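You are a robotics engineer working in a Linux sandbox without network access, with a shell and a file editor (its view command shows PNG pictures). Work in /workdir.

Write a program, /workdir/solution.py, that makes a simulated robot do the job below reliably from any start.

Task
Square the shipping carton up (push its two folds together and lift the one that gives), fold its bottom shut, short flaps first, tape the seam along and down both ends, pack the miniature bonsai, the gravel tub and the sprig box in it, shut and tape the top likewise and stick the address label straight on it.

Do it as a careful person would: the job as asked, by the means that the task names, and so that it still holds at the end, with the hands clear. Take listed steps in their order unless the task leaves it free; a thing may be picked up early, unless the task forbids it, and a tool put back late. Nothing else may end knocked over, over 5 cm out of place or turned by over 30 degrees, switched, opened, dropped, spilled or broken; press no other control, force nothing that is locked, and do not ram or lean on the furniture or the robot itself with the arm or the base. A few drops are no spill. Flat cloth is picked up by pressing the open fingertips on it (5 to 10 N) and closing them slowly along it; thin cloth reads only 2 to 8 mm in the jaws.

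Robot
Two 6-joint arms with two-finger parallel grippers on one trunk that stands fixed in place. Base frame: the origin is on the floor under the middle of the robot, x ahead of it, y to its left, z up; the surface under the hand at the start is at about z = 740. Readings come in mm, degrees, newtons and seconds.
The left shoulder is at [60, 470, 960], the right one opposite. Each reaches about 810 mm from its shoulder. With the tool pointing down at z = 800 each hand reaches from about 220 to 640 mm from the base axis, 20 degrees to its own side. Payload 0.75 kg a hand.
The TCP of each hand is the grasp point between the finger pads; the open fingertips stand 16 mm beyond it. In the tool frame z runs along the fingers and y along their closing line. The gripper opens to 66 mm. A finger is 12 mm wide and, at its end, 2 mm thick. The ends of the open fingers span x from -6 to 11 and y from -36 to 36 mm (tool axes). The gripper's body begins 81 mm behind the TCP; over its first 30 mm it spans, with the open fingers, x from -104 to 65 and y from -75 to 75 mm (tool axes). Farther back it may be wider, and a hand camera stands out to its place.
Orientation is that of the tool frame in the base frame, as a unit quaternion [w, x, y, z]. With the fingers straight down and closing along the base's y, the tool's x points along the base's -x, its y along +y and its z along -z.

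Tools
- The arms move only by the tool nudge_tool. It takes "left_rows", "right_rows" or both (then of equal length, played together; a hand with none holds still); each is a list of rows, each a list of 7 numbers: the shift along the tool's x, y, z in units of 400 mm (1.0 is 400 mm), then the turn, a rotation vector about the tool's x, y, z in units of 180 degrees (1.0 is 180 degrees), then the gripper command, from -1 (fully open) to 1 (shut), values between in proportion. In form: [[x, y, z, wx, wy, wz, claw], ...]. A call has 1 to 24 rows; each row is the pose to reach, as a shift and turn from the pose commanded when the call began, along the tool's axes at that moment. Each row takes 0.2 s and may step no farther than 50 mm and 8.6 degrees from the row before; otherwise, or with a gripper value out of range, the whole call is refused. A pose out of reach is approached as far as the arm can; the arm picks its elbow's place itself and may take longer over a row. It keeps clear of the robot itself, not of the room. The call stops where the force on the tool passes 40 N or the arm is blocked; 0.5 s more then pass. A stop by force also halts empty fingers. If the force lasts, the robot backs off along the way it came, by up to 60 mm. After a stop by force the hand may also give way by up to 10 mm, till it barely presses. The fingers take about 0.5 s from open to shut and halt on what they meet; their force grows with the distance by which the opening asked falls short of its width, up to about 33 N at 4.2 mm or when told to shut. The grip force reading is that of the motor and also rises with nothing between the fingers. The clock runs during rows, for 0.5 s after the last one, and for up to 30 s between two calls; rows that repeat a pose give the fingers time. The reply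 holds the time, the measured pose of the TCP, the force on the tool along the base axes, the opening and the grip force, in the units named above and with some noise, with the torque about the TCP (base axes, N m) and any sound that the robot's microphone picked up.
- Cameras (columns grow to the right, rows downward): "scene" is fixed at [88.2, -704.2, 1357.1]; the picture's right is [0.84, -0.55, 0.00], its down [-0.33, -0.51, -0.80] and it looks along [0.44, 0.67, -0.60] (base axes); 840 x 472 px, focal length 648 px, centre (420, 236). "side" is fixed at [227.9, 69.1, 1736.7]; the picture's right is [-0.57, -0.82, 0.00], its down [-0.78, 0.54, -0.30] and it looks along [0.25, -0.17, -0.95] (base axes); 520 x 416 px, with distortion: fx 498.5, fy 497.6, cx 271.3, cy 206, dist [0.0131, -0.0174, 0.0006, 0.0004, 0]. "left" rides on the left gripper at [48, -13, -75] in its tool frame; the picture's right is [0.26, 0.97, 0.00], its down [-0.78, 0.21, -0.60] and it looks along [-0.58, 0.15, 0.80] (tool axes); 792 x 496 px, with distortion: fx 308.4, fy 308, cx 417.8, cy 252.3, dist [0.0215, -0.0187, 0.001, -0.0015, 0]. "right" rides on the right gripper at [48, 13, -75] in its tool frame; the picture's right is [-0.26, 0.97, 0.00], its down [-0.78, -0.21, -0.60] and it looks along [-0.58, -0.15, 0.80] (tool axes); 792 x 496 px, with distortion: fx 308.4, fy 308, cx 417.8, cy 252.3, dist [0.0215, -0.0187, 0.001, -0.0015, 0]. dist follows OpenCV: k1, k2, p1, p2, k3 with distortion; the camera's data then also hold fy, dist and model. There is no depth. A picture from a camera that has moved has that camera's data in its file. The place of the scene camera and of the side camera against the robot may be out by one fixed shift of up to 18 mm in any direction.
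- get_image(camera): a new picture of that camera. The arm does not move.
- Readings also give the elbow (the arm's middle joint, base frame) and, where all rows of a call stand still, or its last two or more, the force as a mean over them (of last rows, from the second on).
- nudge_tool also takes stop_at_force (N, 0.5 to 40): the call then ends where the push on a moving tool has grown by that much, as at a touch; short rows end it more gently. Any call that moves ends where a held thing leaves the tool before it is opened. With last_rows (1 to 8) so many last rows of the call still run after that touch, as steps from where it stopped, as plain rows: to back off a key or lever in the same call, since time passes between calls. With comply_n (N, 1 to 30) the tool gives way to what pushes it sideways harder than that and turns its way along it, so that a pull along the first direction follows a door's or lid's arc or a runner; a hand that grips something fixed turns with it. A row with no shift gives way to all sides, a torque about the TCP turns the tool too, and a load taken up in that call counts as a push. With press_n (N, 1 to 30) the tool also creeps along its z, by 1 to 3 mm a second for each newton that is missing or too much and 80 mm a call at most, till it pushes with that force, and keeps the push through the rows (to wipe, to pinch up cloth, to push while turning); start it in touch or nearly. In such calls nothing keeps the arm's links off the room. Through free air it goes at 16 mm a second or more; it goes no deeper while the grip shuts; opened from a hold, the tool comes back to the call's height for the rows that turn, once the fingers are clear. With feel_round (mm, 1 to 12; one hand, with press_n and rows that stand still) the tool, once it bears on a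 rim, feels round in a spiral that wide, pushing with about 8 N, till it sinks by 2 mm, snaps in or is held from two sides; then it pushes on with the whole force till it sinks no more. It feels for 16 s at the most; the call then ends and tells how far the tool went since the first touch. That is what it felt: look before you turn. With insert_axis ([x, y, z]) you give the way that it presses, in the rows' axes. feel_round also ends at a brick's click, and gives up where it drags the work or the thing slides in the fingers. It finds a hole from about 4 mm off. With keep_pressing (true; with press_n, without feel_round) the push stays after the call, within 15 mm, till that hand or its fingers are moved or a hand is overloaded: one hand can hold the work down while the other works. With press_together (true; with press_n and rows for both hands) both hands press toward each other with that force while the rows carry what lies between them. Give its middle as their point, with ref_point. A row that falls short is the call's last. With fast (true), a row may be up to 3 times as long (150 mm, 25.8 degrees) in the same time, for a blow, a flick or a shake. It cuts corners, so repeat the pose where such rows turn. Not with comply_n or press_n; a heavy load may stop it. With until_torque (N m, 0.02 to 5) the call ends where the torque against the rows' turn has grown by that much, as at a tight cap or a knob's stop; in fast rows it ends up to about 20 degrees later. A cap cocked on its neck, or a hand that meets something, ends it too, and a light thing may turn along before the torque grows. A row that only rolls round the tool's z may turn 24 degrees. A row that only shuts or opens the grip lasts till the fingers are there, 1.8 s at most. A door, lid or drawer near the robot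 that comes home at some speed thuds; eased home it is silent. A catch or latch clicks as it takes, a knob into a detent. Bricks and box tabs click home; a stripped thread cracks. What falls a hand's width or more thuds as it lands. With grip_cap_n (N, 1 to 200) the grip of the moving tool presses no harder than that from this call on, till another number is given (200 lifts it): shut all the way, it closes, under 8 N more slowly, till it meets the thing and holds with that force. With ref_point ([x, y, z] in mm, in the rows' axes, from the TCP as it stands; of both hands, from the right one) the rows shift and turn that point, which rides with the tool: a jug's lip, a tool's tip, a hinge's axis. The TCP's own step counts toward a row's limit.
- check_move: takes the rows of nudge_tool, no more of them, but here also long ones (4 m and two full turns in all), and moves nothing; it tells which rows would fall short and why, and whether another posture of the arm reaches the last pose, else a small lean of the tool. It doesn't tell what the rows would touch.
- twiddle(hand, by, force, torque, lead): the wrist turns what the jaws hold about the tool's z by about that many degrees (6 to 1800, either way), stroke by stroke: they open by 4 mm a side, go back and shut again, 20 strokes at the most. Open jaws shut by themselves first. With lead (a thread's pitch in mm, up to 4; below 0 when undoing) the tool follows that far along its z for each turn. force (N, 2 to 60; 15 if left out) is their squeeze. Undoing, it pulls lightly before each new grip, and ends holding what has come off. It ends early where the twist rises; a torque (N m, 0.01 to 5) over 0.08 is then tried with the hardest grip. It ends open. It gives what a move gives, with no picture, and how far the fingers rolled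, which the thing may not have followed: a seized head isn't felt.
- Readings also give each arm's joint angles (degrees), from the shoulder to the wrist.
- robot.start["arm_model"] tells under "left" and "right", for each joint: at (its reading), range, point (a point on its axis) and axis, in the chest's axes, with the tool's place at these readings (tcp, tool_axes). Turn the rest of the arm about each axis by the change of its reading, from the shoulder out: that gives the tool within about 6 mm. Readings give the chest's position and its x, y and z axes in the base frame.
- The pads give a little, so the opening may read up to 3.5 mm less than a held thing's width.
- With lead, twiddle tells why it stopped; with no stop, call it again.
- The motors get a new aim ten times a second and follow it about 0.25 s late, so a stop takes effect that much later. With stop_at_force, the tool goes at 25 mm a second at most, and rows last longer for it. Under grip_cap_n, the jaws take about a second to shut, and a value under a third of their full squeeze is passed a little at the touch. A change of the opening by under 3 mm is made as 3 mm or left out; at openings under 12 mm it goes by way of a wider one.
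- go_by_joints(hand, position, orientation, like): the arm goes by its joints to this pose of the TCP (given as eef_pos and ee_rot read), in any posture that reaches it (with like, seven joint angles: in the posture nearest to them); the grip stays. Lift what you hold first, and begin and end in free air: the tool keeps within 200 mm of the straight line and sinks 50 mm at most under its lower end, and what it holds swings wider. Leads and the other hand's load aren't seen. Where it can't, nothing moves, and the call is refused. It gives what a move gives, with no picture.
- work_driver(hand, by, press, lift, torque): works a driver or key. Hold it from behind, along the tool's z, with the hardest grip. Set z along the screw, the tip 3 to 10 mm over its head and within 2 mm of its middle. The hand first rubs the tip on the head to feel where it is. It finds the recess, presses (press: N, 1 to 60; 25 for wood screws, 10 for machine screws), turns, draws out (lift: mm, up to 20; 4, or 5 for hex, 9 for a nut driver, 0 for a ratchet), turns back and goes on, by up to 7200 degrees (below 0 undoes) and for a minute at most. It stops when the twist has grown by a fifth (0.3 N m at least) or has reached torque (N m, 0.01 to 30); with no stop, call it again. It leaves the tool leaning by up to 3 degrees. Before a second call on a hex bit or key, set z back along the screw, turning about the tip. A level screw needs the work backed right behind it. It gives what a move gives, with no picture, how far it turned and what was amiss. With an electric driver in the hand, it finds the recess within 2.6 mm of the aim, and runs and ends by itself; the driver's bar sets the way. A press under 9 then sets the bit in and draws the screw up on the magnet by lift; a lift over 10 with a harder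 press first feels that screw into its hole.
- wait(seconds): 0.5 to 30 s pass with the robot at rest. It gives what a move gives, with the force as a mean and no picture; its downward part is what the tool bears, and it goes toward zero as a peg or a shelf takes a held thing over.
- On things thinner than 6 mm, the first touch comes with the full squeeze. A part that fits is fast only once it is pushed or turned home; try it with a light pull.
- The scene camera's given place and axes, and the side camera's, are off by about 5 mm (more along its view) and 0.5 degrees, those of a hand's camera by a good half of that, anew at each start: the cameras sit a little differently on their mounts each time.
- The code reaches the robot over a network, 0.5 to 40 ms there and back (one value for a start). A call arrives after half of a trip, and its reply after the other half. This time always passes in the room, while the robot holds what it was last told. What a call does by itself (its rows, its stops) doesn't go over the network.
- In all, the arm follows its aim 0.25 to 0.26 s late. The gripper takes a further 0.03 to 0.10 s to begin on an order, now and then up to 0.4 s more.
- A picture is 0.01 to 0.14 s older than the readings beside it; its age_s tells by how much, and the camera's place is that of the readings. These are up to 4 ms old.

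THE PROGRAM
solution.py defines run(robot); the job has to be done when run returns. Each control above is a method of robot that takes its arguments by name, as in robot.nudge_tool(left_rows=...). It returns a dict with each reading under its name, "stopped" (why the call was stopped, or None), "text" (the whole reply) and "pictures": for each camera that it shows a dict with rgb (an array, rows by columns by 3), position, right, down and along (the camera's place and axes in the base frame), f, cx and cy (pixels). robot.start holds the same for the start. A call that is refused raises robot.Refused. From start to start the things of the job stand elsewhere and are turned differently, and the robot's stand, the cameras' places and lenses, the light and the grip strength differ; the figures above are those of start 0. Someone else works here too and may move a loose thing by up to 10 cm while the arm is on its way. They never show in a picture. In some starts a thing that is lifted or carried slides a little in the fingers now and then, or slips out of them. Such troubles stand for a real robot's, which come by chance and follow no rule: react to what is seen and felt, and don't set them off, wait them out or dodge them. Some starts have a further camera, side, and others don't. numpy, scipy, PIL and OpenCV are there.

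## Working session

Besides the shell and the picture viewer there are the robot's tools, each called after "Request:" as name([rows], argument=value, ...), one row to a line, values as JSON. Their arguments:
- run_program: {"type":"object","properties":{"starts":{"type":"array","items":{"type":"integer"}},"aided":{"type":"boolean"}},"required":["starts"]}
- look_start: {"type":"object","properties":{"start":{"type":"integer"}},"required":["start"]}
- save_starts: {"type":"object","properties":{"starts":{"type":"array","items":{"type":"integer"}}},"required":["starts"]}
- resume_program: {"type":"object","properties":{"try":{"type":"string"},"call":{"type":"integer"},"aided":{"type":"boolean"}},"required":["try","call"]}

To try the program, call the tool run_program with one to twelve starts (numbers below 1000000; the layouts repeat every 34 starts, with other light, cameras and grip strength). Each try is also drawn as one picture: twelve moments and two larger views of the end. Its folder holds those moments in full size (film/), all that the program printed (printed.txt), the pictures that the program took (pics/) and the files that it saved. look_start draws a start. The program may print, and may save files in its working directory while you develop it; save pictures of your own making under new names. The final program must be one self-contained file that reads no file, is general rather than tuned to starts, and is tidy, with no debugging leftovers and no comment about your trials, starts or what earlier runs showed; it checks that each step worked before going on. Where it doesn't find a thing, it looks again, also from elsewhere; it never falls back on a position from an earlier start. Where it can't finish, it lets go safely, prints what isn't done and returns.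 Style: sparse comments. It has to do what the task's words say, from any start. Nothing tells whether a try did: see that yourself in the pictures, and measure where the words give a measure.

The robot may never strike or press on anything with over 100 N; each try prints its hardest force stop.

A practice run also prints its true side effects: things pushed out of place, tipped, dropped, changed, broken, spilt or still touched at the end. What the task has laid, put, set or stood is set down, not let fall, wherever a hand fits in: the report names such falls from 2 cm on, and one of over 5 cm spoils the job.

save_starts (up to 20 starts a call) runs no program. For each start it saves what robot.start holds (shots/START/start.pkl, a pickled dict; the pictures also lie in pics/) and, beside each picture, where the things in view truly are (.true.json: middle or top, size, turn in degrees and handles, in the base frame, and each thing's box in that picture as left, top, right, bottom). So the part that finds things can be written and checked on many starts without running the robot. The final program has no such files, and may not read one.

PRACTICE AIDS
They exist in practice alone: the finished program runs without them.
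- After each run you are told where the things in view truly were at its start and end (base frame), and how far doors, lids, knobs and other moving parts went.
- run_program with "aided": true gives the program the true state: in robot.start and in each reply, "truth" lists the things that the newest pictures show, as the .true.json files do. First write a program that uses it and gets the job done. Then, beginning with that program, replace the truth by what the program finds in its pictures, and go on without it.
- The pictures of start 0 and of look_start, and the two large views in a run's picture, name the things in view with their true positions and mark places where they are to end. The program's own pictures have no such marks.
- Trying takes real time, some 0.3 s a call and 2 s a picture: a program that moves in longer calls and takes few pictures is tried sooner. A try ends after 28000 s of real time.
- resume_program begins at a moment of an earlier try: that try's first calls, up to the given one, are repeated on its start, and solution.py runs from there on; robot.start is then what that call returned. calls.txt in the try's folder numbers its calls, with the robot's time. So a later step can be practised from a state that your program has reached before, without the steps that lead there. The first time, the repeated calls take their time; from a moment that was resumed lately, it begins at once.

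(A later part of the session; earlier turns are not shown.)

```bash
cd /workdir && cat src/d_find.py src/y_run.py; cat bd; cat dev/hook.py; cat dev/dry2.py; cat out mo
```

```text
#: Finding things
def calibrate(rig,views,carton,reaches=(70,40,20,10,5,4)):
    """Learns the joints' offsets and the cameras' errors from many views of the flat carton."""
    share={'scene':slice(3,9),'left':slice(9,27),'right':slice(27,45)}; guess=np.r_[carton.x,carton.y,carton.head,np.zeros(42)]
    spread=[40,40,10,12,12,12,.5,.5,.5,*[.7,.25,.25,3,2,3,2.5,2.5,2,.25,.25,.25,3,3,1.5,.2,.2,.01]*2]
    x=np.r_[guess[:3],rig.scene_error,rig['left'].error,rig['right'].error]
    def state(x):
        for view in views: view.place(x[share[view.name]])
        return carton.but(x=x[0],y=x[1],head=x[2])
    for reach in reaches:
        parts=state(x).parts(); seen=[edges(view,parts,reach,9.) for view in views]
        def errors(x):
            points=corners(state(x).parts())
            return np.concatenate([((view.pixels(weights@points)-uv)*normal).sum(1) for view,(weights,uv,normal,_) in zip(views,seen)])
        x,left,doubt=solve(errors,x,guess,spread,max(1.2,reach/3))
    rig.scene_error=x[share['scene']]
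    for hand,arm in rig.arms.items(): arm.error=x[share[hand]]; arm.goal=None
    return state(x),(np.abs(left)<1.5).sum()/sum(s[3] for s in seen)
def disc(x,y,z,r): return np.array([p for p in patch(x-r,x+r,y-r,y+r,z,7) if np.hypot(p[0]-x,p[1]-y)<=r])

class Thing:
    """How a thing looks: its parts, coloured marks to search for, the headings to try and its bounds."""
    def __init__(self,parts,marks,heads,low,high): self.parts,self.marks,self.heads,self.low,self.high=parts,marks,heads,np.array(low,float),np.array(high,float)

THINGS={
 'leaflet':Thing([('white',slab(np.array([-211,-96,0.]),*np.array([[422,0,0],[0,145.5,265],[0,2,0]])))],
    [('white',np.array([(x,145*t-96,265*t) for x in range(-200,201,20) for t in(.02,.3,.6,.95)])),('table',patch(-200,200,-112,-112,0,20))],range(-130,-49,5),(-212,-97,0),(212,97,265)),
 'tape gun':Thing([('red',brick((-152.5,-26.7,13),(-23,-9,43.5))),('card',drum(36.5,9.5,1,54,54)),('red',drum(36.5,9.5,53,54.5,38))],
    [('red',patch(-148,-28,-24,-10,42,7)),('red',disc(36,10,54,28))],range(-40,61,4),(-154,-63,0),(156,65,58)),
 'label':Thing([('white',brick((-38.3,-58,75.4),(38.3,58,75.9))),('',brick((-60,-33,0),(60,85,74)))],
    [('white',patch(-35,35,-54,54,75)),('solid',patch(-50,50,-25,75,36,20)),('dark',np.vstack([patch(x,x,-20,75,72,5) for x in(-50,50)]))],range(-140,-39,5),(-60,-57,0),(60,85,77)),
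 'sprig box':Thing([('purple',brick((-45,-25,0),(45,25,35)))],[('purple',patch(-42,42,-22,22,34,7)),('purple',patch(-42,42,-22,22,12,14))],range(-90,90,10),(-45,-25,0),(45,25,35)),
 'gravel tub':Thing([('green',drum(0,0,52,62,26))],[('green',disc(0,0,60,22)),('solid',disc(0,0,12,15))],[0],(-26,-26,0),(26,26,62)),
 'bonsai':Thing([('white',drum(0,0,26.3,28.3,27)),('red',drum(0,0,49,65.4,15.4,25.7)),('red',drum(0,0,65.4,81.8,25.7,15.4))],
    [('red',np.vstack([disc(0,0,z,15) for z in(54,72)])),('solid',disc(0,0,12,20))],[0],(-28,-28,0),(28,28,87))}
ITEMS=('sprig box','gravel tub','bonsai')
def spot(place,z=0.): return np.array([place[0],place[1],TABLE+z])
def note(rig,name,place):
    thing=THINGS[name]; rig.places[name]=np.array(place,float)
    rig.things[name]=block(spot(place)+rz(place[2])@(thing.low+thing.high)/2,place[2],thing.high-thing.low)
def locate(rig,views,name,near=None):
    """Looks for a thing all over the table, or round a known place. Tells whether it was found."""
    thing=THINGS[name]; low,high=((220,-680),(940,560)) if near is None else(near[:2]-130,near[:2]+130)
    taken=[rig.things[other] for other in('leaflet','tape gun','label') if other!=name and other in rig.places]
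    guess,votes=search(views,thing.marks,low,high,thing.heads,8 if name=='leaflet' else 5,taken)
    place,share,doubt=fit(views,lambda x:placed(thing.parts,spot(x),rz(x[2])),guess,(10,10,8),(12,6,4),5.)
    found=votes>(0 if name=='sprig box' else.25) and share>.45 and doubt[:2].max()<2.5
    if not found: DBG('not found',name,guess,votes*100,place,share*100,doubt,TRUE(name))
    if found: note(rig,name,place)
    return found
def vantages(rig,hand,target,distances,downs=(85,68,50)):
    """Postures, clear of everything, from which a hand's camera sees the target above its fingertips."""
    sight=frame(np.array([-.32,-.1*SIDE[hand],.95]),np.array([0,1.,0])); Q=[]
    for distance,down,head,roll in product(distances,downs,range(0,360,30),range(0,360,30)):
        R=orient(head,down,roll); q=ik(hand,target-R[:,2]*distance-R@sight.T@rig[hand].lens[0],R@sight.T)
        if q is not None and (q>Q_LOW+12).all() and (q<Q_HIGH-12).all() and q[4]>22 and q[2]>36: Q.append(q)
    return np.array(Q)[rig.clearance(hand,np.array(Q),66)>40] if Q else np.zeros((0,6))
def effort(Q,q): return norm((Q-q)*[2,2,1.5,1,1,.6],axis=-1)
def look_from(rig,hand,q): rig.travel(hand,fk(hand,q),66); return rig.look(hand)
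def look_at(rig,hand,target,others=(),distances=(260,340)):
    """A hand camera's view of the target, from another side than the other views."""
    Q=vantages(rig,hand,target,distances)
    if not len(Q): return []
    p,R=chains(hand,Q)[2:]; rays=unit(p+R@rig[hand].lens[0]-target); apart=np.min([np.full(len(Q),.7),*(norm(rays-unit(view.p-target),axis=1) for view in others)],0)
    return look_from(rig,hand,Q[(300*apart-effort(Q,rig[hand].q)+60*rays[:,2]).argmax()])
def rest(rig,hand): rig.travel(hand,(np.array([330,-420.*SIDE[hand],1030]),orient(0,80)))
def find(rig,name,hands=HANDS):
    """Looks for a thing where it was, then from other sides and over the rest of the table."""
    near=rig.places.get(name); views=[]
    for k,target in enumerate([near]*2*(near is not None)+[(330,220),(530,200),(400,400),(420,-50),(620,-150),(480,-480)]):
        hand='left' if target[1]>-60 and 'left' in hands else hands[-1]; views=views[-3:]+look_at(rig,hand,spot(target,30),views[-1:])
        if locate(rig,views+rig.look('scene'),name,near if k<2 else None): return rig.places[name]
    raise Trouble(f'the {name} was not found')
def expect(rig,carton): rig.carton=carton; rig.things['carton']=carton.block()
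def track(rig,hands=HANDS,sure=1.2,**spreads):
    """Fits the carton to new pictures. If doubt is left, the given hands look from elsewhere."""
    guess=rig.carton; views=rig.look('scene',*HANDS)
    spreads={'shear':3,**({} if guess.lying else dict(left=6,right=6,front=6,back=6)),**spreads}
    for attempt in range(5):
        state,share,doubt=guess.fitted(views,**spreads)
        if share<.7:
            middle=np.array([guess.x,guess.y]); (x,y,head),_=search(views,guess.marks(),middle-130,middle+130,guess.head+np.arange(-40,41,5),8)
            state,share,doubt=max((state,share,doubt),guess.but(x=x,y=y,head=head).fitted(views,**spreads),key=lambda result:result[1])
        DBG('track',len(views),state,share*100,max(doubt['x'],doubt['y']),TRUE())
        if share>.6: expect(rig,state)
        if share>.6 and max(doubt['x'],doubt['y'],2*doubt['head'])<sure: return state
        if not hands: break
        views=views+look_at(rig,hands[attempt%len(hands)],rig.things['carton'][0],views,(280,360))
    raise Trouble('the carton does not look as it should')
def front_edge(views):
    """The table's near edge as the coefficients of x over y."""
    X,Y=np.meshgrid(np.arange(170,420,4.),np.arange(-400,451,20.)); points=np.dstack([X,Y,X*0+TABLE]); votes=0
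    for view in views:
        colours=view.sample(view.colours,view.pixels(points)); votes=votes+view.shows(points)*(2*colour_is('table',colours)+colour_is('card',colours)-1)
    rise=cv2.filter2D(np.clip(votes,-1,1),-1,np.r_[-np.ones(8),0,np.ones(8)][None]); rows=rise.max(1)>10; x,y=X[0,rise.argmax(1)][rows],Y[rows,0]
    if len(x)<5: raise Trouble("the table's edge was not seen")
    lines=[(slope,np.median(x-slope*y)) for slope in np.arange(-.3,.3,.01)]
    return np.array(min(lines,key=lambda line:np.median(np.abs(np.polyval(line,y)-x))))
def survey(rig):
    """Calibrates the arms on the flat carton and finds everything else."""
    views=rig.look('scene',*HANDS); flat=Carton(0,0,0,2,True)
    rig.things={'tall things':block((720,-180,870),0,(260,700,280)),'low things':block((500,0,TABLE),0,(500,1200,180))}
    for hand in HANDS: rest(rig,hand)
    views+=rig.look('scene'); (flat.x,flat.y,flat.head),votes=search(views,flat.marks(),(280,-340),(640,120),range(-130,-29,5),8)
    if votes<.3: raise Trouble('the flat carton was not found')
    views=views[-1:]
    for hand in HANDS:
        Q=np.vstack([vantages(rig,hand,flat.at(u,v,10),(250,340)) for u,v in((-30,-70),(-30,70),(75,0),(180,-70),(180,70))]); chosen=[Q[effort(Q,rig[hand].q).argmin()]]
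        Q=Q[(np.abs(Q[:,3])<75)&(np.abs(Q[:,5]-chosen[0][5])<130)]
        for _ in range(7): chosen.append(Q[np.min([effort(Q,q) for q in chosen],0).argmax()])
        while chosen: views+=look_from(rig,hand,chosen.pop(effort(np.array(chosen),rig[hand].q).argmin()))
        rest(rig,hand)
    flat,share=calibrate(rig,views,flat); DBG('share',share*100,flat,TRUE())
    if share<.8: raise Trouble('the views of the flat carton do not agree')
    for hand,place in(('right',(480,-480)),('left',(330,200)),('left',(540,200)),('left',(380,380))): views+=look_at(rig,hand,spot(place),distances=(330,400))
    for name in THINGS:
        if not locate(rig,views,name): find(rig,name)
    rig.edge=front_edge(views); expect(rig,flat); del rig.things['tall things'],rig.things['low things']; DBG(rig.places,rig.edge*[100,1])
    X,Y=np.meshgrid(np.arange(260,560,10.),np.arange(-60,480,10.)); points=np.dstack([X,Y,X*0+TABLE])
    rig.ground=points[(X>np.polyval(rig.edge,Y)+45)&(cv2.dilate(np.uint8(sum(view.votes('table',points)[0] for view in views)>0),np.ones((7,7)))>0)]

#: The job
STEPS=(('find the things',survey),)
def run(robot):
    rig=Rig(robot)
    for number,(name,step) in enumerate(STEPS):
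        if DBG_SKIP(rig,number): continue
        try: step(rig)
        except Trouble as trouble:
            DBG_TRACE()
            print('Trouble:',trouble); return
#!/usr/bin/env python3
# bd [last step] [run first-step]   builds the dev solution
import sys,glob,pickle,base64,os
os.chdir('/workdir'); a=sys.argv[1:]; last=int(a[0]) if a else 99; st=''; off=first=0
if len(a)>1:
    d=sorted(glob.glob(f'runs/{a[1]}*'))[0]; first=int(a[2]); off,raw=pickle.load(open(d+'/state.pkl','rb'))[first]; st=base64.b64encode(raw).decode(); print('resume',os.path.basename(d),'call',off)
src=''.join(open(x).read() for x in sorted(glob.glob('src/[a-y]_*.py')))+f'\nSTATE={st!r}; OFFSET={off}; FIRST={first}; LAST={last}\n'+open('dev/hook.py').read()
compile(src,'solution.py','exec'); open('solution.py','w').write(src)

# ---- dev hooks ----
import sys,pickle,io,base64,traceback
class Log:
    def __init__(s,robot): s.r=robot; s.start=robot.start; s.Refused=robot.Refused; s.log=[('start',{},robot.start)]; s.truth={}; s.take(robot.start)
    def take(s,r):
        if 'truth' in r: s.now={t['name'].replace('shipping carton ','').replace('shipping ',''):t for t in r['truth']}; s.truth.update(s.now)
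    def __getattr__(s,n):
        def f(**kw):
            r=getattr(s.r,n)(**kw); s.take(r); s.log.append((n,kw,dict(r,pictures={c:dict(p,rgb=cv2.imencode('.jpg',p['rgb'],[1,96])[1]) for c,p in r.get('pictures',{}).items()}))); return r
        return f
    now={}
class Pk(pickle.Pickler):
    def persistent_id(s,o):
        if isinstance(o,type) and o.__module__==Rig.__module__: return o.__name__
        if isinstance(o,Log): return 'ROBOT'
class Un(pickle.Unpickler):
    def persistent_load(s,n): return globals()[n]
SNAP={}; ROBOT=None; RIG=None
def ncall(): return OFFSET+len(ROBOT.log)-1
def fmt(x):
    if isinstance(x,Carton): return '<%.0f,%.0f,%.1f s%.1f%s %s>'%(x.x,x.y,x.head,x.shear,'L'*x.lying+'B'*x.closed_below,fmt(np.array([x.left,x.right,x.front,x.back])))
    if isinstance(x,dict): return ' '.join(f'{k}={fmt(v)}' for k,v in x.items())
    if isinstance(x,(np.ndarray,list,tuple)): return ','.join(fmt(v) for v in x)
    if isinstance(x,(float,np.floating)): return ('%.1f'%x).replace('-0.0','0').replace('.0','') if abs(x)<20 else '%.0f'%x
    return str(x)
def DBG(*a): print(ncall(),*map(fmt,a))
def DBG_TRACE(): print(*[l.strip().split(', ')[-1][3:]+':'+l.split('line ')[1].split(',')[0] for l in traceback.format_exc().split('\n') if l.strip().startswith('File')][1:])
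def TRUE(name='carton'):
    T=ROBOT.now
    if name!='carton':
        t=next((t for n,t in T.items() if name in n and 'feeder' not in n),None); return '|T '+(fmt(t['centre'])+' y%.0f t%s'%(t['yaw'],t.get('tilt')) if t else '-')
    c=T.get('carton'); k=T.get('back wall'); o='|T '
    if c: o+=fmt((np.array(c['centre'][:2])+k['centre'][:2])/2 if k and c['centre'][2]>760 else c['centre'][:2])+' y%.0f t%s '%(c['yaw'],c['tilt'])
    return o+' '.join(''.join(w[0] if w!='back' else 'k' for w in n.split()[:2])+'%.0f'%T[n]['now'] for n in sorted(T) if 'now' in T[n] and abs(T[n]['now'])>=1 and n not in('back wall','right wall') and('wall' in n or 'flap' in n) and not(n.split()[1]=='bottom' and 'left top flap' in T and RIG.carton and RIG.carton.closed_below))
def MISS(*hands): return ' '.join(h[0]+':'+fmt(RIG[h].miss) for h in hands or HANDS)
def DBG_SKIP(rig,number):
    global RIG; RIG=rig
    if number<FIRST: return True
    if number==FIRST and STATE:
        vars(rig).update(vars(Un(io.BytesIO(base64.b64decode(STATE))).load()))
    f=io.BytesIO(); Pk(f).dump(rig); SNAP[number]=(ncall(),f.getvalue())
    if number>LAST: raise SystemExit
    print(f'== {number} {STEPS[number][0]} #{ncall()}')
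real_run=run
def run(robot):
    global ROBOT
    old=sys.stdout; sys.stdout=open('out.txt','w'); ROBOT=Log(robot)
    try:
        real_run(ROBOT); f=io.BytesIO(); Pk(f).dump(RIG); SNAP.setdefault(len(STEPS),(ncall(),f.getvalue()))
    except SystemExit: pass
    except Exception: print(traceback.format_exc(limit=-3))
    finally:
        n,kw,r=ROBOT.log[0]; ROBOT.log[0]=(n,kw,dict(r,pictures={c:dict(p,rgb=cv2.imencode('.jpg',p['rgb'],[1,96])[1]) for c,p in r.get('pictures',{}).items()}))
        pickle.dump(ROBOT.log,open('log.pkl','wb')); pickle.dump(SNAP,open('state.pkl','wb')); print('end',ncall(),ROBOT.log[-1][2].get('t')); sys.stdout.close(); sys.stdout=old
# kinematic dry run with perfect vision: python3 dev/dry2.py starts... [-v]
import sys,os,time,io,contextlib,traceback
args=[a for a in sys.argv[1:] if a[0]!='-']; VERB='-v' in sys.argv
exec(open('/workdir/dev/off.py').read())
class Mock:
    class Refused(Exception): pass
    def __init__(s,st): s.start=st; s.st=dict(st,stopped=None,text=''); s.n=s.pics=0; s.t=0; s.q={h:np.delete(st[h+'_joint angles'],2) for h in HANDS}; s.cmd={h:fk(h,s.q[h]) for h in HANDS}; [s.put(h,s.q[h]) for h in HANDS]
    def put(s,h,q):
        s.q[h]=q; p,R=fk(h,q+slack(h,q)[0]); x,y,z,w=Rotation.from_matrix(R).as_quat(); s.st.update({h+'_eef_pos':p,h+'_ee_rot':[w,x,y,z],h+'_joint angles':np.insert(q+slack(h,q)[0],2,0)})
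    def out(s): s.n+=1; return dict(s.st,pictures={})
    def nudge_tool(s,**kw):
        for h in HANDS:
            rows=kw.get(h+'_rows')
            if not rows: continue
            assert len(rows)<=24
            p0,R0=s.cmd[h]; q=s.q[h]
            for r in rows:
                p,R=p0+R0@np.array(r[:3])*400,R0@spin(np.array(r[3:6])*180); q=ik(h,p,R,q)
                if q is None or (q<Q_LOW-3).any() or (q>Q_HIGH+3).any(): raise Trouble(f'MOCK unreachable {h} {p} {q}')
            s.cmd[h]=(p,R); s.put(h,q); s.st[h+'_opening']=33*(1-r[6]); n=len(rows)
        s.t+=.2*n+.5; return s.out()
    def get_image(s,camera): s.pics+=1; return dict(pictures={camera:None})
    def go_by_joints(s,hand,position,orientation,like):
        q=np.delete(like,2); s.cmd[hand]=fk(hand,q); s.put(hand,q); return s.out()
    def wait(s,seconds): s.t+=seconds; return s.out()
class View:
    def __init__(s,rig,name,picture):
        s.name=name; s.p=np.array([88,-704,1357.]) if name=='scene' else rig[name].pose[0]+rig[name].pose[1]@rig[name].lens[0]
def fit(views,shape,guess,spread,*a,**k): shape(np.array(guess,float)); return np.array(guess,float),1.,np.zeros(len(guess))
def search(views,marks,low,high,heads,cell=5): t=TT['carton']; return np.array([*t['centre'][:2],t['yaw']]),1.
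def calibrate(rig,views,carton): return carton,1.
def front_edge(views): return np.array([0,310. if START%34 in(8,31) else 250.])
def locate(views,name,near=None,**k):
    if near is not None: return np.array(near,float)
    t=next((t for n,t in TT.items() if name in n and 'feeder' not in n),None)
    return np.array([*t['centre'][:2],t['yaw']]) if t else np.array({'leaflet':[701,-170,-94.],'tape gun':[480,-450,8.]}[name])
def TRUE(*a): return ''
def MISS(*a): return ''
def DBG(*a):
    if VERB: print('  ',*a)
def DBG_SKIP(rig,n):
    if VERB: print('==',n,STEPS[n][0],rig.robot.n)
    global RIG,STEP; RIG=rig; STEP=n
def DBG_TRACE(): print(*[l.strip().split(', ')[-1][3:]+':'+l.split('line ')[1].split(',')[0] for l in traceback.format_exc().split('\n') if l.strip().startswith('File')][1:],end=' '); print(sys.exc_info()[1]); raise SystemExit
if os.path.exists('dev/dry_more.py'): exec(open('dev/dry_more.py').read())
for START in [s for a in args for s in(range(*map(int,a.split(':'))) if ':' in a else[int(a)])]:
    st=shot(START); TT=names(st); m=Mock(st); t=time.time(); print(START,end=': ')
    try: run(m); print('ok',m.n,'calls',m.pics,'pics %.0f s, cpu %.0f'%(m.t,time.time()-t))
    except SystemExit: pass
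#!/bin/bash
# out [run prefix] [grep pattern]
n=${1:-$(ls runs | tail -1 | cut -c1-3)}; for d in runs/$n*; do echo "# $d"; grep -v '^ *$' $d/out.txt | grep -E "${2:-.}" | cut -c1-${3:-200}; done
#!/usr/bin/env python3
# mo PATTERN[,PATTERN] [cols] [tilewidth] [crop x0,y0,x1,y1 | -] [slice a:b:c] [run offset or name]
import sys,glob,cv2,numpy as np,os
a=sys.argv[1:]+[None]*6; cv2.imwrite("/workdir/tmp/m.png",np.zeros((8,8,3),np.uint8))
runs=sorted(glob.glob('/workdir/runs/*'))
d=runs[-1] if not a[5] else (runs[-int(a[5])] if a[5].isdigit() else '/workdir/runs/'+a[5])
fs=sorted(set(f for p in a[0].split(',') for f in (glob.glob(f'{d}/film/*.png') if p=='film' else glob.glob(f'{d}/{p[1:]}*.*g') if p[0]=='@' else glob.glob(f'{d}/pics/*{p}*.png'))))
if a[4] and a[4]!='-': fs=fs[slice(*[int(x) if x else None for x in a[4].split(':')])]
cols=int(a[1] or 4); W=int(a[2] or 400); o=[]
for f in fs:
    im=cv2.imread(f)
    if a[3] and a[3]!='-': x0,y0,x1,y1=map(int,a[3].split(',')); im=im[y0:y1,x0:x1]
    im=cv2.resize(im,(W,int(W*im.shape[0]/im.shape[1])),interpolation=cv2.INTER_AREA if W<im.shape[1] else cv2.INTER_CUBIC)
    cv2.putText(im,os.path.basename(f)[:-4],(2,12),0,.42,(0,0,0),3); cv2.putText(im,os.path.basename(f)[:-4],(2,12),0,.42,(0,255,255),1); o.append(im)
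H=max(i.shape[0] for i in o); o=[np.pad(i,((0,H-i.shape[0]),(0,0),(0,0))) for i in o]
while len(o)%cols and len(o)>cols: o.append(o[0]*0)
im=np.vstack([np.hstack(o[i:i+cols]) for i in range(0,len(o),cols)]); cv2.imwrite('/workdir/tmp/m.png',im); print(d,len(fs),im.shape)
```

```bash
cd /workdir && for f in x_sq x_sq2 x_up shut cap splay; do echo "### $f"; cat dev/$f.py; done
```

```text
### x_sq
def corner(R,gap,v):
    return lowtip(R,gap)+R[:,0]*6*np.sign(R[:,0]@v)
def main(b):
    begin(b); c,d,v=cframe(b)
    zl=tilt(v+d*1.0,33); pl=c+d*0-v*142; RL=rolls('left',[pl+UP*40,pl+UP*140],zl,UP); tl=corner(RL,66,v)
    zr=tilt(-d+v*.3,31); pr=c+d*274-v*112; RR=rolls('right',[pr+UP*40,pr+UP*140],zr,UP); tr=lowtip(RR,66)
    b.play({'left':b.jline('left',pl-tl+UP*90,RL,66),'right':b.jline('right',pr-tr+UP*90,RR,66)})
    b.play({'left':b.line('left',pl-tl+UP*10),'right':b.line('right',pr-tr+UP*10)}); b.settle(*HANDS)
    b.play({'left':b.line('left',pl-tl-UP*8,step=5),'right':b.line('right',pr-tr-UP*8,step=5)}); S(b,'table')
    z={h:tipz(b,h)-TABLE for h in HANDS}; print(z); pl=pl+UP*z['left']-tl; pr=pr+UP*z['right']-tr
    b.play({'left':b.line('left',pl+UP*6,step=5)}); b.settle('left',tol=.7)
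    b.move('left',pl+UP*6+v*19,step=4); S(b,'in','left'); print(tipz(b,'left')-TABLE-z['left'])
    b.move('left',pl-UP*2+v*20,step=3); S(b,'pin','left'); print(tipz(b,'left')-TABLE-z['left'])
    b.move('right',pr-UP*2,step=4); b.move('right',pr-UP*2-d*24,step=4); S(b,'under','right'); print(tipz(b,'right')-TABLE-z['right'])
    for t in (4,8,12,16,20):
        a=np.radians(t); b.move('right',pr-d*(24+min(t,12)*.8+142*(1-np.cos(a)))+UP*138*np.sin(a),step=4); S(b,f't{t}','left')
    b.move('left',pl+UP*7+v*16,step=3); b.move('left',pl+UP*7-v*15,step=5); S(b,'lout','left')
    b.move('right',pr+UP*8-d*24,step=5); b.move('right',pr+UP*8+d*5,step=5); S(b,'rout','left'); b.wait(10); S(b,'wait','scene')
### x_sq2
def fold(c,d,t): a=np.radians(t); return c+d*(110+150*np.cos(a))+UP*(3.5+150*np.sin(a))
def main(b):
    b.look('scene'); c,d,v=cframe(b); pr,RR=b.aim('right'); pl,RL=b.aim('left')
    for k in (1,2):
        b.move('right',pr+UP*9*k-d*4*k,step=4); S(b,'more','left')
    b.move('right',pr-UP*22+d*4,step=6)
    b.play({'left':b.line('left',pl+UP*9,step=5)+b.line('left',pl+UP*12-v*25,start=(pl+UP*9,RL),step=9)})
    b.move('right',pr-UP*30+d*40,step=8); S(b,'free','scene'); c,d,v=cframe(b)
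    b.play({h:b.line(h,b.aim(h)[0]+UP*110) for h in HANDS})
    zl=tilt(d,41); pl=c-d*122+UP*1-zl*16; RL=frame(zl,UP); RL=RL if RL[:,0]@v>0 else frame(zl,-UP)
    zr=tilt(-d,80); pr=c+d*285+UP*5-zr*16; RR=rolls('right',[pr],zr,v)
    if RR[:,0]@d>0: RR=frame(zr,-RR[:,1])
    b.play({'left':b.jline('left',pl+UP*80,RL,0),'right':b.jline('right',pr+UP*80,RR,66)})
    b.play({'left':b.line('left',pl),'right':b.line('right',pr)}); b.settle(*HANDS); S(b,'set','scene')
    pl=pl+d*12; b.move('left',pl,step=6)
    def at(t,over): return fold(c,d,t)+d*(8-over)-UP*min(17,150*np.sin(np.radians(t))-3)-zr*16
    b.move('right',at(7,0),step=6); S(b,'touch','scene')
    for t,o in ((8,8),(10,14),(15,16),(25,14),(45,10),(70,8),(90,6),(100,6)):
        b.push['left']=d*min(o,10)*.6
        b.play({'right':b.line('right',at(t,o),step=8),'left':[b.aim('left')+(None,)]}); S(b,f't{t}','scene')
    b.push['left']=np.zeros(3)
    b.play({'right':b.line('right',at(100,-60),step=10),'left':b.line('left',pl-d*20)}); S(b,'rel','scene')
### x_up
def fold(c,d,t): a=np.radians(t); return c+d*(110+150*np.cos(a))+UP*(3.5+150*np.sin(a))
def main(b):
    b.look('scene'); c,d,v=cframe(b); pr,RR=b.aim('right'); pl,RL=b.aim('left'); b.push['left']=np.zeros(3); b.wait(4)
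    f0=fold(c,d,98); P=[]
    for t in range(93,39,-5):
        M=ex(-v*np.radians(24*np.clip((75-t)/30,0,1))*np.sign(np.cross(v,UP)@-d)); P.append((fold(c,d,t)+d*(98-t)*.3+M@(pr-f0),M@RR,None))
    b.play({'right':P,'left':[(pl,RL,None)]})
    b.play({'right':b.line('right',b.aim('right')[0]+d*40+UP*90),'left':b.line('left',pl-d*20+UP*150)}); S(b,'free','scene')
    c,d,v,th=tube(b); th=th if th<70 else 46; c[2]=TABLE; a=np.radians(th); u=150*np.cos(a); mid=c+d*u/2+UP*(3.5+75*np.sin(a))
    z=tilt(v+d*.75,8); g=c+d*(u-62)-v*120+UP*(12+150*np.sin(a)); end=np.array([385,-5,740+132.])
    def make(s):
        R=frame(z,UP*s); P=[(g-z*42,R,46),(g,R,46)]
        for t in np.linspace(0,1,14)[1:]:
            f=t*np.pi/2; M=ex(-d*f); m=mid+(end-mid)*t; m[2]=TABLE+132*np.sin(f)+(mid[2]-TABLE)*np.cos(f)+min(t*30,8)
            P.append((m+M@(g-mid),M@R,0))
        return P
    P=pick_roll('left',make); print(th,path_margin('left',P),P[-1][0])
    b.jmove('left',P[0][0]+UP*50,P[0][1],46); b.move('left',P[0][0]); b.settle('left'); b.move('left',g,step=15); b.grip('left',0,4); S(b,'pinch','scene')
    b.play({'left':P[2:8]}); S(b,'half','scene'); b.play({'left':P[8:]}); S(b,'up','scene')
    b.move('left',P[-1][0]-UP*7); S(b,'down','scene')
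    c,d,v,th=tube(b); z=tilt(-d,55); g=c+d*72; g[2]=TABLE+264-14
    if c[2]<800: g=end+d*20-v*54+UP*118; th=46
    R=rolls('right',[g,g-z*60],z,v); b.jmove('right',g-z*70,R,44); b.settle('right'); b.move('right',g,step=15); b.grip('right',0,4); S(b,'both','scene')
    pl,RL=b.aim('left'); e=lambda t:150*(d*np.cos(np.radians(t))+v*np.sin(np.radians(t)))
    def to(t0,t1): b.play({h:[(p+s*(e(t)-e(th)),Q,None) for t in np.linspace(t0,t1,7)[1:]] for h,p,Q,s in(('left',pl,RL,.4),('right',g,R,-.6))}); S(b,f't{t1}','scene')
    to(th,90); to(90,120); to(120,148); b.wait(3); to(148,100)
    b.grip('right',44); S(b,'rel','scene'); b.grip('left',44); S(b,'rel','scene')
### shut
def ledge(B,h,a,dz=0):
    R=orient(B.head+(0 if h=='left' else 180),12*a/60,-90 if h=='left' else 90); return edge(B,h[0],a,R)+UP*dz,R,0
def poke(B,h,a,off=5,along=0):
    o=B.side(h[0])[0]; t=np.radians(np.interp(a,[15,100,135,165],[36,26,15,5])); R=frame(-UP*np.cos(t)-o*np.sin(t),o)@rz(np.radians(-30 if h=='left' else -150))
    return tip(B.flap(h[0],a,np.interp(a,[50,100,150],[60,45,40]),off,along),R),R,0
def short_flaps(b,B,most):
    world(b,B)
    for h in HANDS: P=[ledge(B,h,a) for a in(0,30,60)]; print(posture(h,P)); travel(b,h,*ledge(B,h,0,35),P)
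    b.play({h:b.line(h,ledge(B,h,0,6)[0]) for h in HANDS}); b.settle(*HANDS)
    for a in(0,8,16,26,40,60): b.play({h:b.line(h,*ledge(B,h,a,-2 if a==0 else -5),step=4) for h in HANDS})
    S(b,'edge','scene'); b.play({h:[ledge(B,h,a,4) for a in(50,40,30,20)]+[ledge(B,h,10,40)] for h in HANDS}); S(b,'rel','scene'); B=tbox(b); world(b,B)
    al={'left':0,'right':-30}
    for h in HANDS: P=[poke(B,h,a,5,al[h]) for a in range(15,150,20)]; print(posture(h,P)); p,R,g=poke(B,h,15,20,al[h]); travel(b,h,p+UP*45,R,0,P)
    b.play({h:b.line(h,poke(B,h,15,20,al[h])[0]) for h in HANDS}); b.settle(*HANDS)
    for a0,a1 in((15,60),(60,100),(100,150)):
        if a1>60:
            for h in HANDS: b.push[h]=B.side(h[0])[0]*2*(a1>100)-UP*2
        b.play({h:[poke(B,h,min(a,most[h]),5,al[h]) for a in np.linspace(a0,a1,7)] for h in HANDS}); S(b,f'a{a1}','scene')
    b.wait(15); b.push['left']=np.zeros(3); b.push['right']=-UP*2
    b.play({'left':[poke(B,'left',a) for a in np.linspace(145,70,8)],'right':[poke(B,'right',a,5,-30) for a in np.linspace(most['right'],94,8)]})
    b.move('left',b.aim('left')[0]+UP*110-B.d*20); S(b,'short','scene'); return B
def pinch_pose(B,k,a,back=0.,r=57.,lean=15.):
    o=B.side(k)[0]; al,le=np.radians([a,lean]); up=UP*np.cos(al)-o*np.sin(al); z=B.d*np.cos(le)-up*np.sin(le)
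    R=frame(z,np.cross(up,B.d)); return B.flap(k,a,r,0,-84)-z*back,R
def crease(b,B,k,a0=0,to=None):
    h='left'; world(b,B); then=[pinch_pose(to or B,k,a) for a in range(a0,71,10)]; print(posture(h,[pinch_pose(B,k,a0,65)]+then)); travel(b,h,*pinch_pose(B,k,a0,65),40,then); b.move(h,*pinch_pose(B,k,a0,50)); b.settle(h)
    b.move(h,*pinch_pose(B,k,a0),step=15); b.settle(h); b.grip(h,0,4); S(b,'pinch','scene',[h]); print(b.last['left_opening'])
    if to:
        b.play({h:[pinch_pose(Box(B.c+(to.c-B.c)*t,B.head+(to.head-B.head)*t,B.c[2]),k,a0)+(0,) for t in np.linspace(0,1,16)[1:]]}); B=to; b.settle(h); S(b,'moved','scene',[h])
    axis=np.cross(UP,-B.side(k)[0])
    for a0,a1 in((a0,20),(20,45),(45,70)):
        b.push[h]=-UP*8; b.twist[h]=axis*(.6-8*.057*np.sin(np.radians(a1)))
        b.play({h:[pinch_pose(B,k,a)+(0,) for a in np.linspace(a0,a1,7)[1:]]}); S(b,f'a{a1}','scene',[h])
    b.wait(15); b.push[h]=np.zeros(3); b.twist[h]=np.zeros(3)
    b.play({h:[pinch_pose(B,k,a)+(0,) for a in np.linspace(70,40,6)[1:]]}); b.grip(h,24)
    b.move(h,*pinch_pose(B,k,40,65),step=15); S(b,'out','scene',[h]); return B
### cap
def capture(b,B):
    h='left'; R=orient(B.head,15,0)
    def hold(z,g): return B.at(-100,0,55.7+z)+R[:,2]*48-R[:,0]*25,R,g
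    def height(): p,A=b.pose(h); return (p-A[:,2]*48+A[:,0]*25-B.c)[2]-55.7
    world(b,B,125); path=[hold(z,0) for z in(60,30,0)]; print(posture(h,path))
    travel(b,h,*hold(100,66),path); b.move(h,*hold(75,66)); b.settle(h); S(b,'over','left',[h])
    b.move(h,*hold(53,66),step=8); b.play({h:[hold(51,g) for g in(56,46,36,26,20,20)]}); S(b,'shut','scene',[h]); F=0
    for k in range(14):
        z=height(); F=np.clip(F+b.miss(h)[2]/comply(b,h)[2,2],0,22); print('%.1f %.1f'%(z,F))
        if z<5: break
        b.push[h]=-UP*F
        if z<43 and b.gap[h]: b.grip(h,0,2)
        b.play({h:[hold(z-d*(7 if b.gap[h] else 12),b.gap[h]) for d in(.5,1)]}); S(b,'z','scene',[h])
    for t,g in((19,24),(45,30)):
        R=orient(B.head,t,0); b.move(h,B.at(-55,0,58)-R[:,2]*16-R[:,0]*6,R,g); S(b,f't{t}','scene',[h])
def pick_gun(b,c,yaw):
    h='right'; G0=rz(np.radians(yaw)); p=np.array(c)+G0@[-42,-17,2]; o=[]
    for be in range(50,86,7):
        for ro in(-12,-6,0,6,12):
            R=G0@rx(np.radians(ro))@frame([np.cos(np.radians(be)),0,-np.sin(np.radians(be))],[0,-1,0])
            m,q=posture(h,[(p+UP*z,R) for z in(0,60,160)]); o.append((min(m,10)-abs(ro)*.3-(be-50)*.1,be,ro,R))
    _,be,ro,R=max(o,key=lambda x:x[0]); print(be,ro); b.home=(p,R)
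    travel(b,h,p+UP*80,R,50,[(p,R),(p+UP*160,R)]); b.move(h,p+UP*35); b.settle(h); b.move(h,p,step=12); b.settle(h); b.grip(h,0,5); S(b,'grip','right',[h])
    b.push[h]=UP*3; b.move(h,p+UP*80,step=15); b.move(h,p+UP*160,step=15); S(b,'gun','scene',[h]); b.look('right'); print(truth(b).get('red tape gun'),b.last['right_opening'])
### splay
def top_pinch(B,h,a,back=0.,lean=35.,roll=0):
    k='k' if h=='left' else 'f'; o=B.side(k)[0]; al,le=np.radians([a,lean]); up=UP*np.cos(al)-o*np.sin(al); z=-SIDE[h]*B.d*np.sin(le)-up*np.cos(le)
    R=frame(z,np.cross(up,-SIDE[h]*B.d))@rz(np.radians(roll)); return B.flap(k,a,66,0,np.interp(lean,[35,55],[20,45])*SIDE[h])+up*back,R
def splay(b,B,T):
    world(b,B); how={}
    def path(h,k): return [top_pinch(B,h,0,35,*k),top_pinch(B,h,0,0,*k)]+[top_pinch(Box(B.c+(T.c-B.c)*t,B.head+(T.head-B.head)*t,797.2),h,0,0,*k) for t in np.linspace(0,1,9)[1:]]+[top_pinch(T,h,a,0,*k) for a in range(-5,-46,-5)]
    for h in HANDS:
        how[h]=max(((le,r) for le in(25,35,45,55) for r in(0,180)),key=lambda k:min(posture(h,path(h,k))[0],20)-k[0]*.05); print(h,how[h],posture(h,path(h,how[h])))
    P={h:path(h,how[h]) for h in HANDS}
    for h in HANDS: travel(b,h,*P[h][0],44,P[h])
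    b.settle(*HANDS); b.play({h:b.line(h,*P[h][1],step=15) for h in HANDS}); b.settle(*HANDS); b.play({h:[b.aim(h)+(0,)]*4 for h in HANDS}); S(b,'pinch','scene')
    b.play({h:[x+(0,) for x in P[h][2:10]] for h in HANDS}); S(b,'moved','scene')
    for i,j in((10,14),(14,19)):
        for h in HANDS: o=T.side('k' if h=='left' else 'f')[0]; b.push[h]=o*3-UP*2; b.twist[h]=np.cross(UP,o)*.35
        b.play({h:[x+(0,) for x in P[h][i:j]] for h in HANDS}); S(b,f'a{j}','scene')
    b.wait(5)
    for h in HANDS: b.push[h]=np.zeros(3); b.twist[h]=np.zeros(3)
    b.play({h:[x+(0,) for x in P[h][17:12:-1]] for h in HANDS}); b.play({h:[b.aim(h)+(24,)]*3 for h in HANDS})
    b.play({h:b.line(h,*top_pinch(T,h,-20,50,*how[h]),step=15) for h in HANDS}); S(b,'splayed','scene')
```

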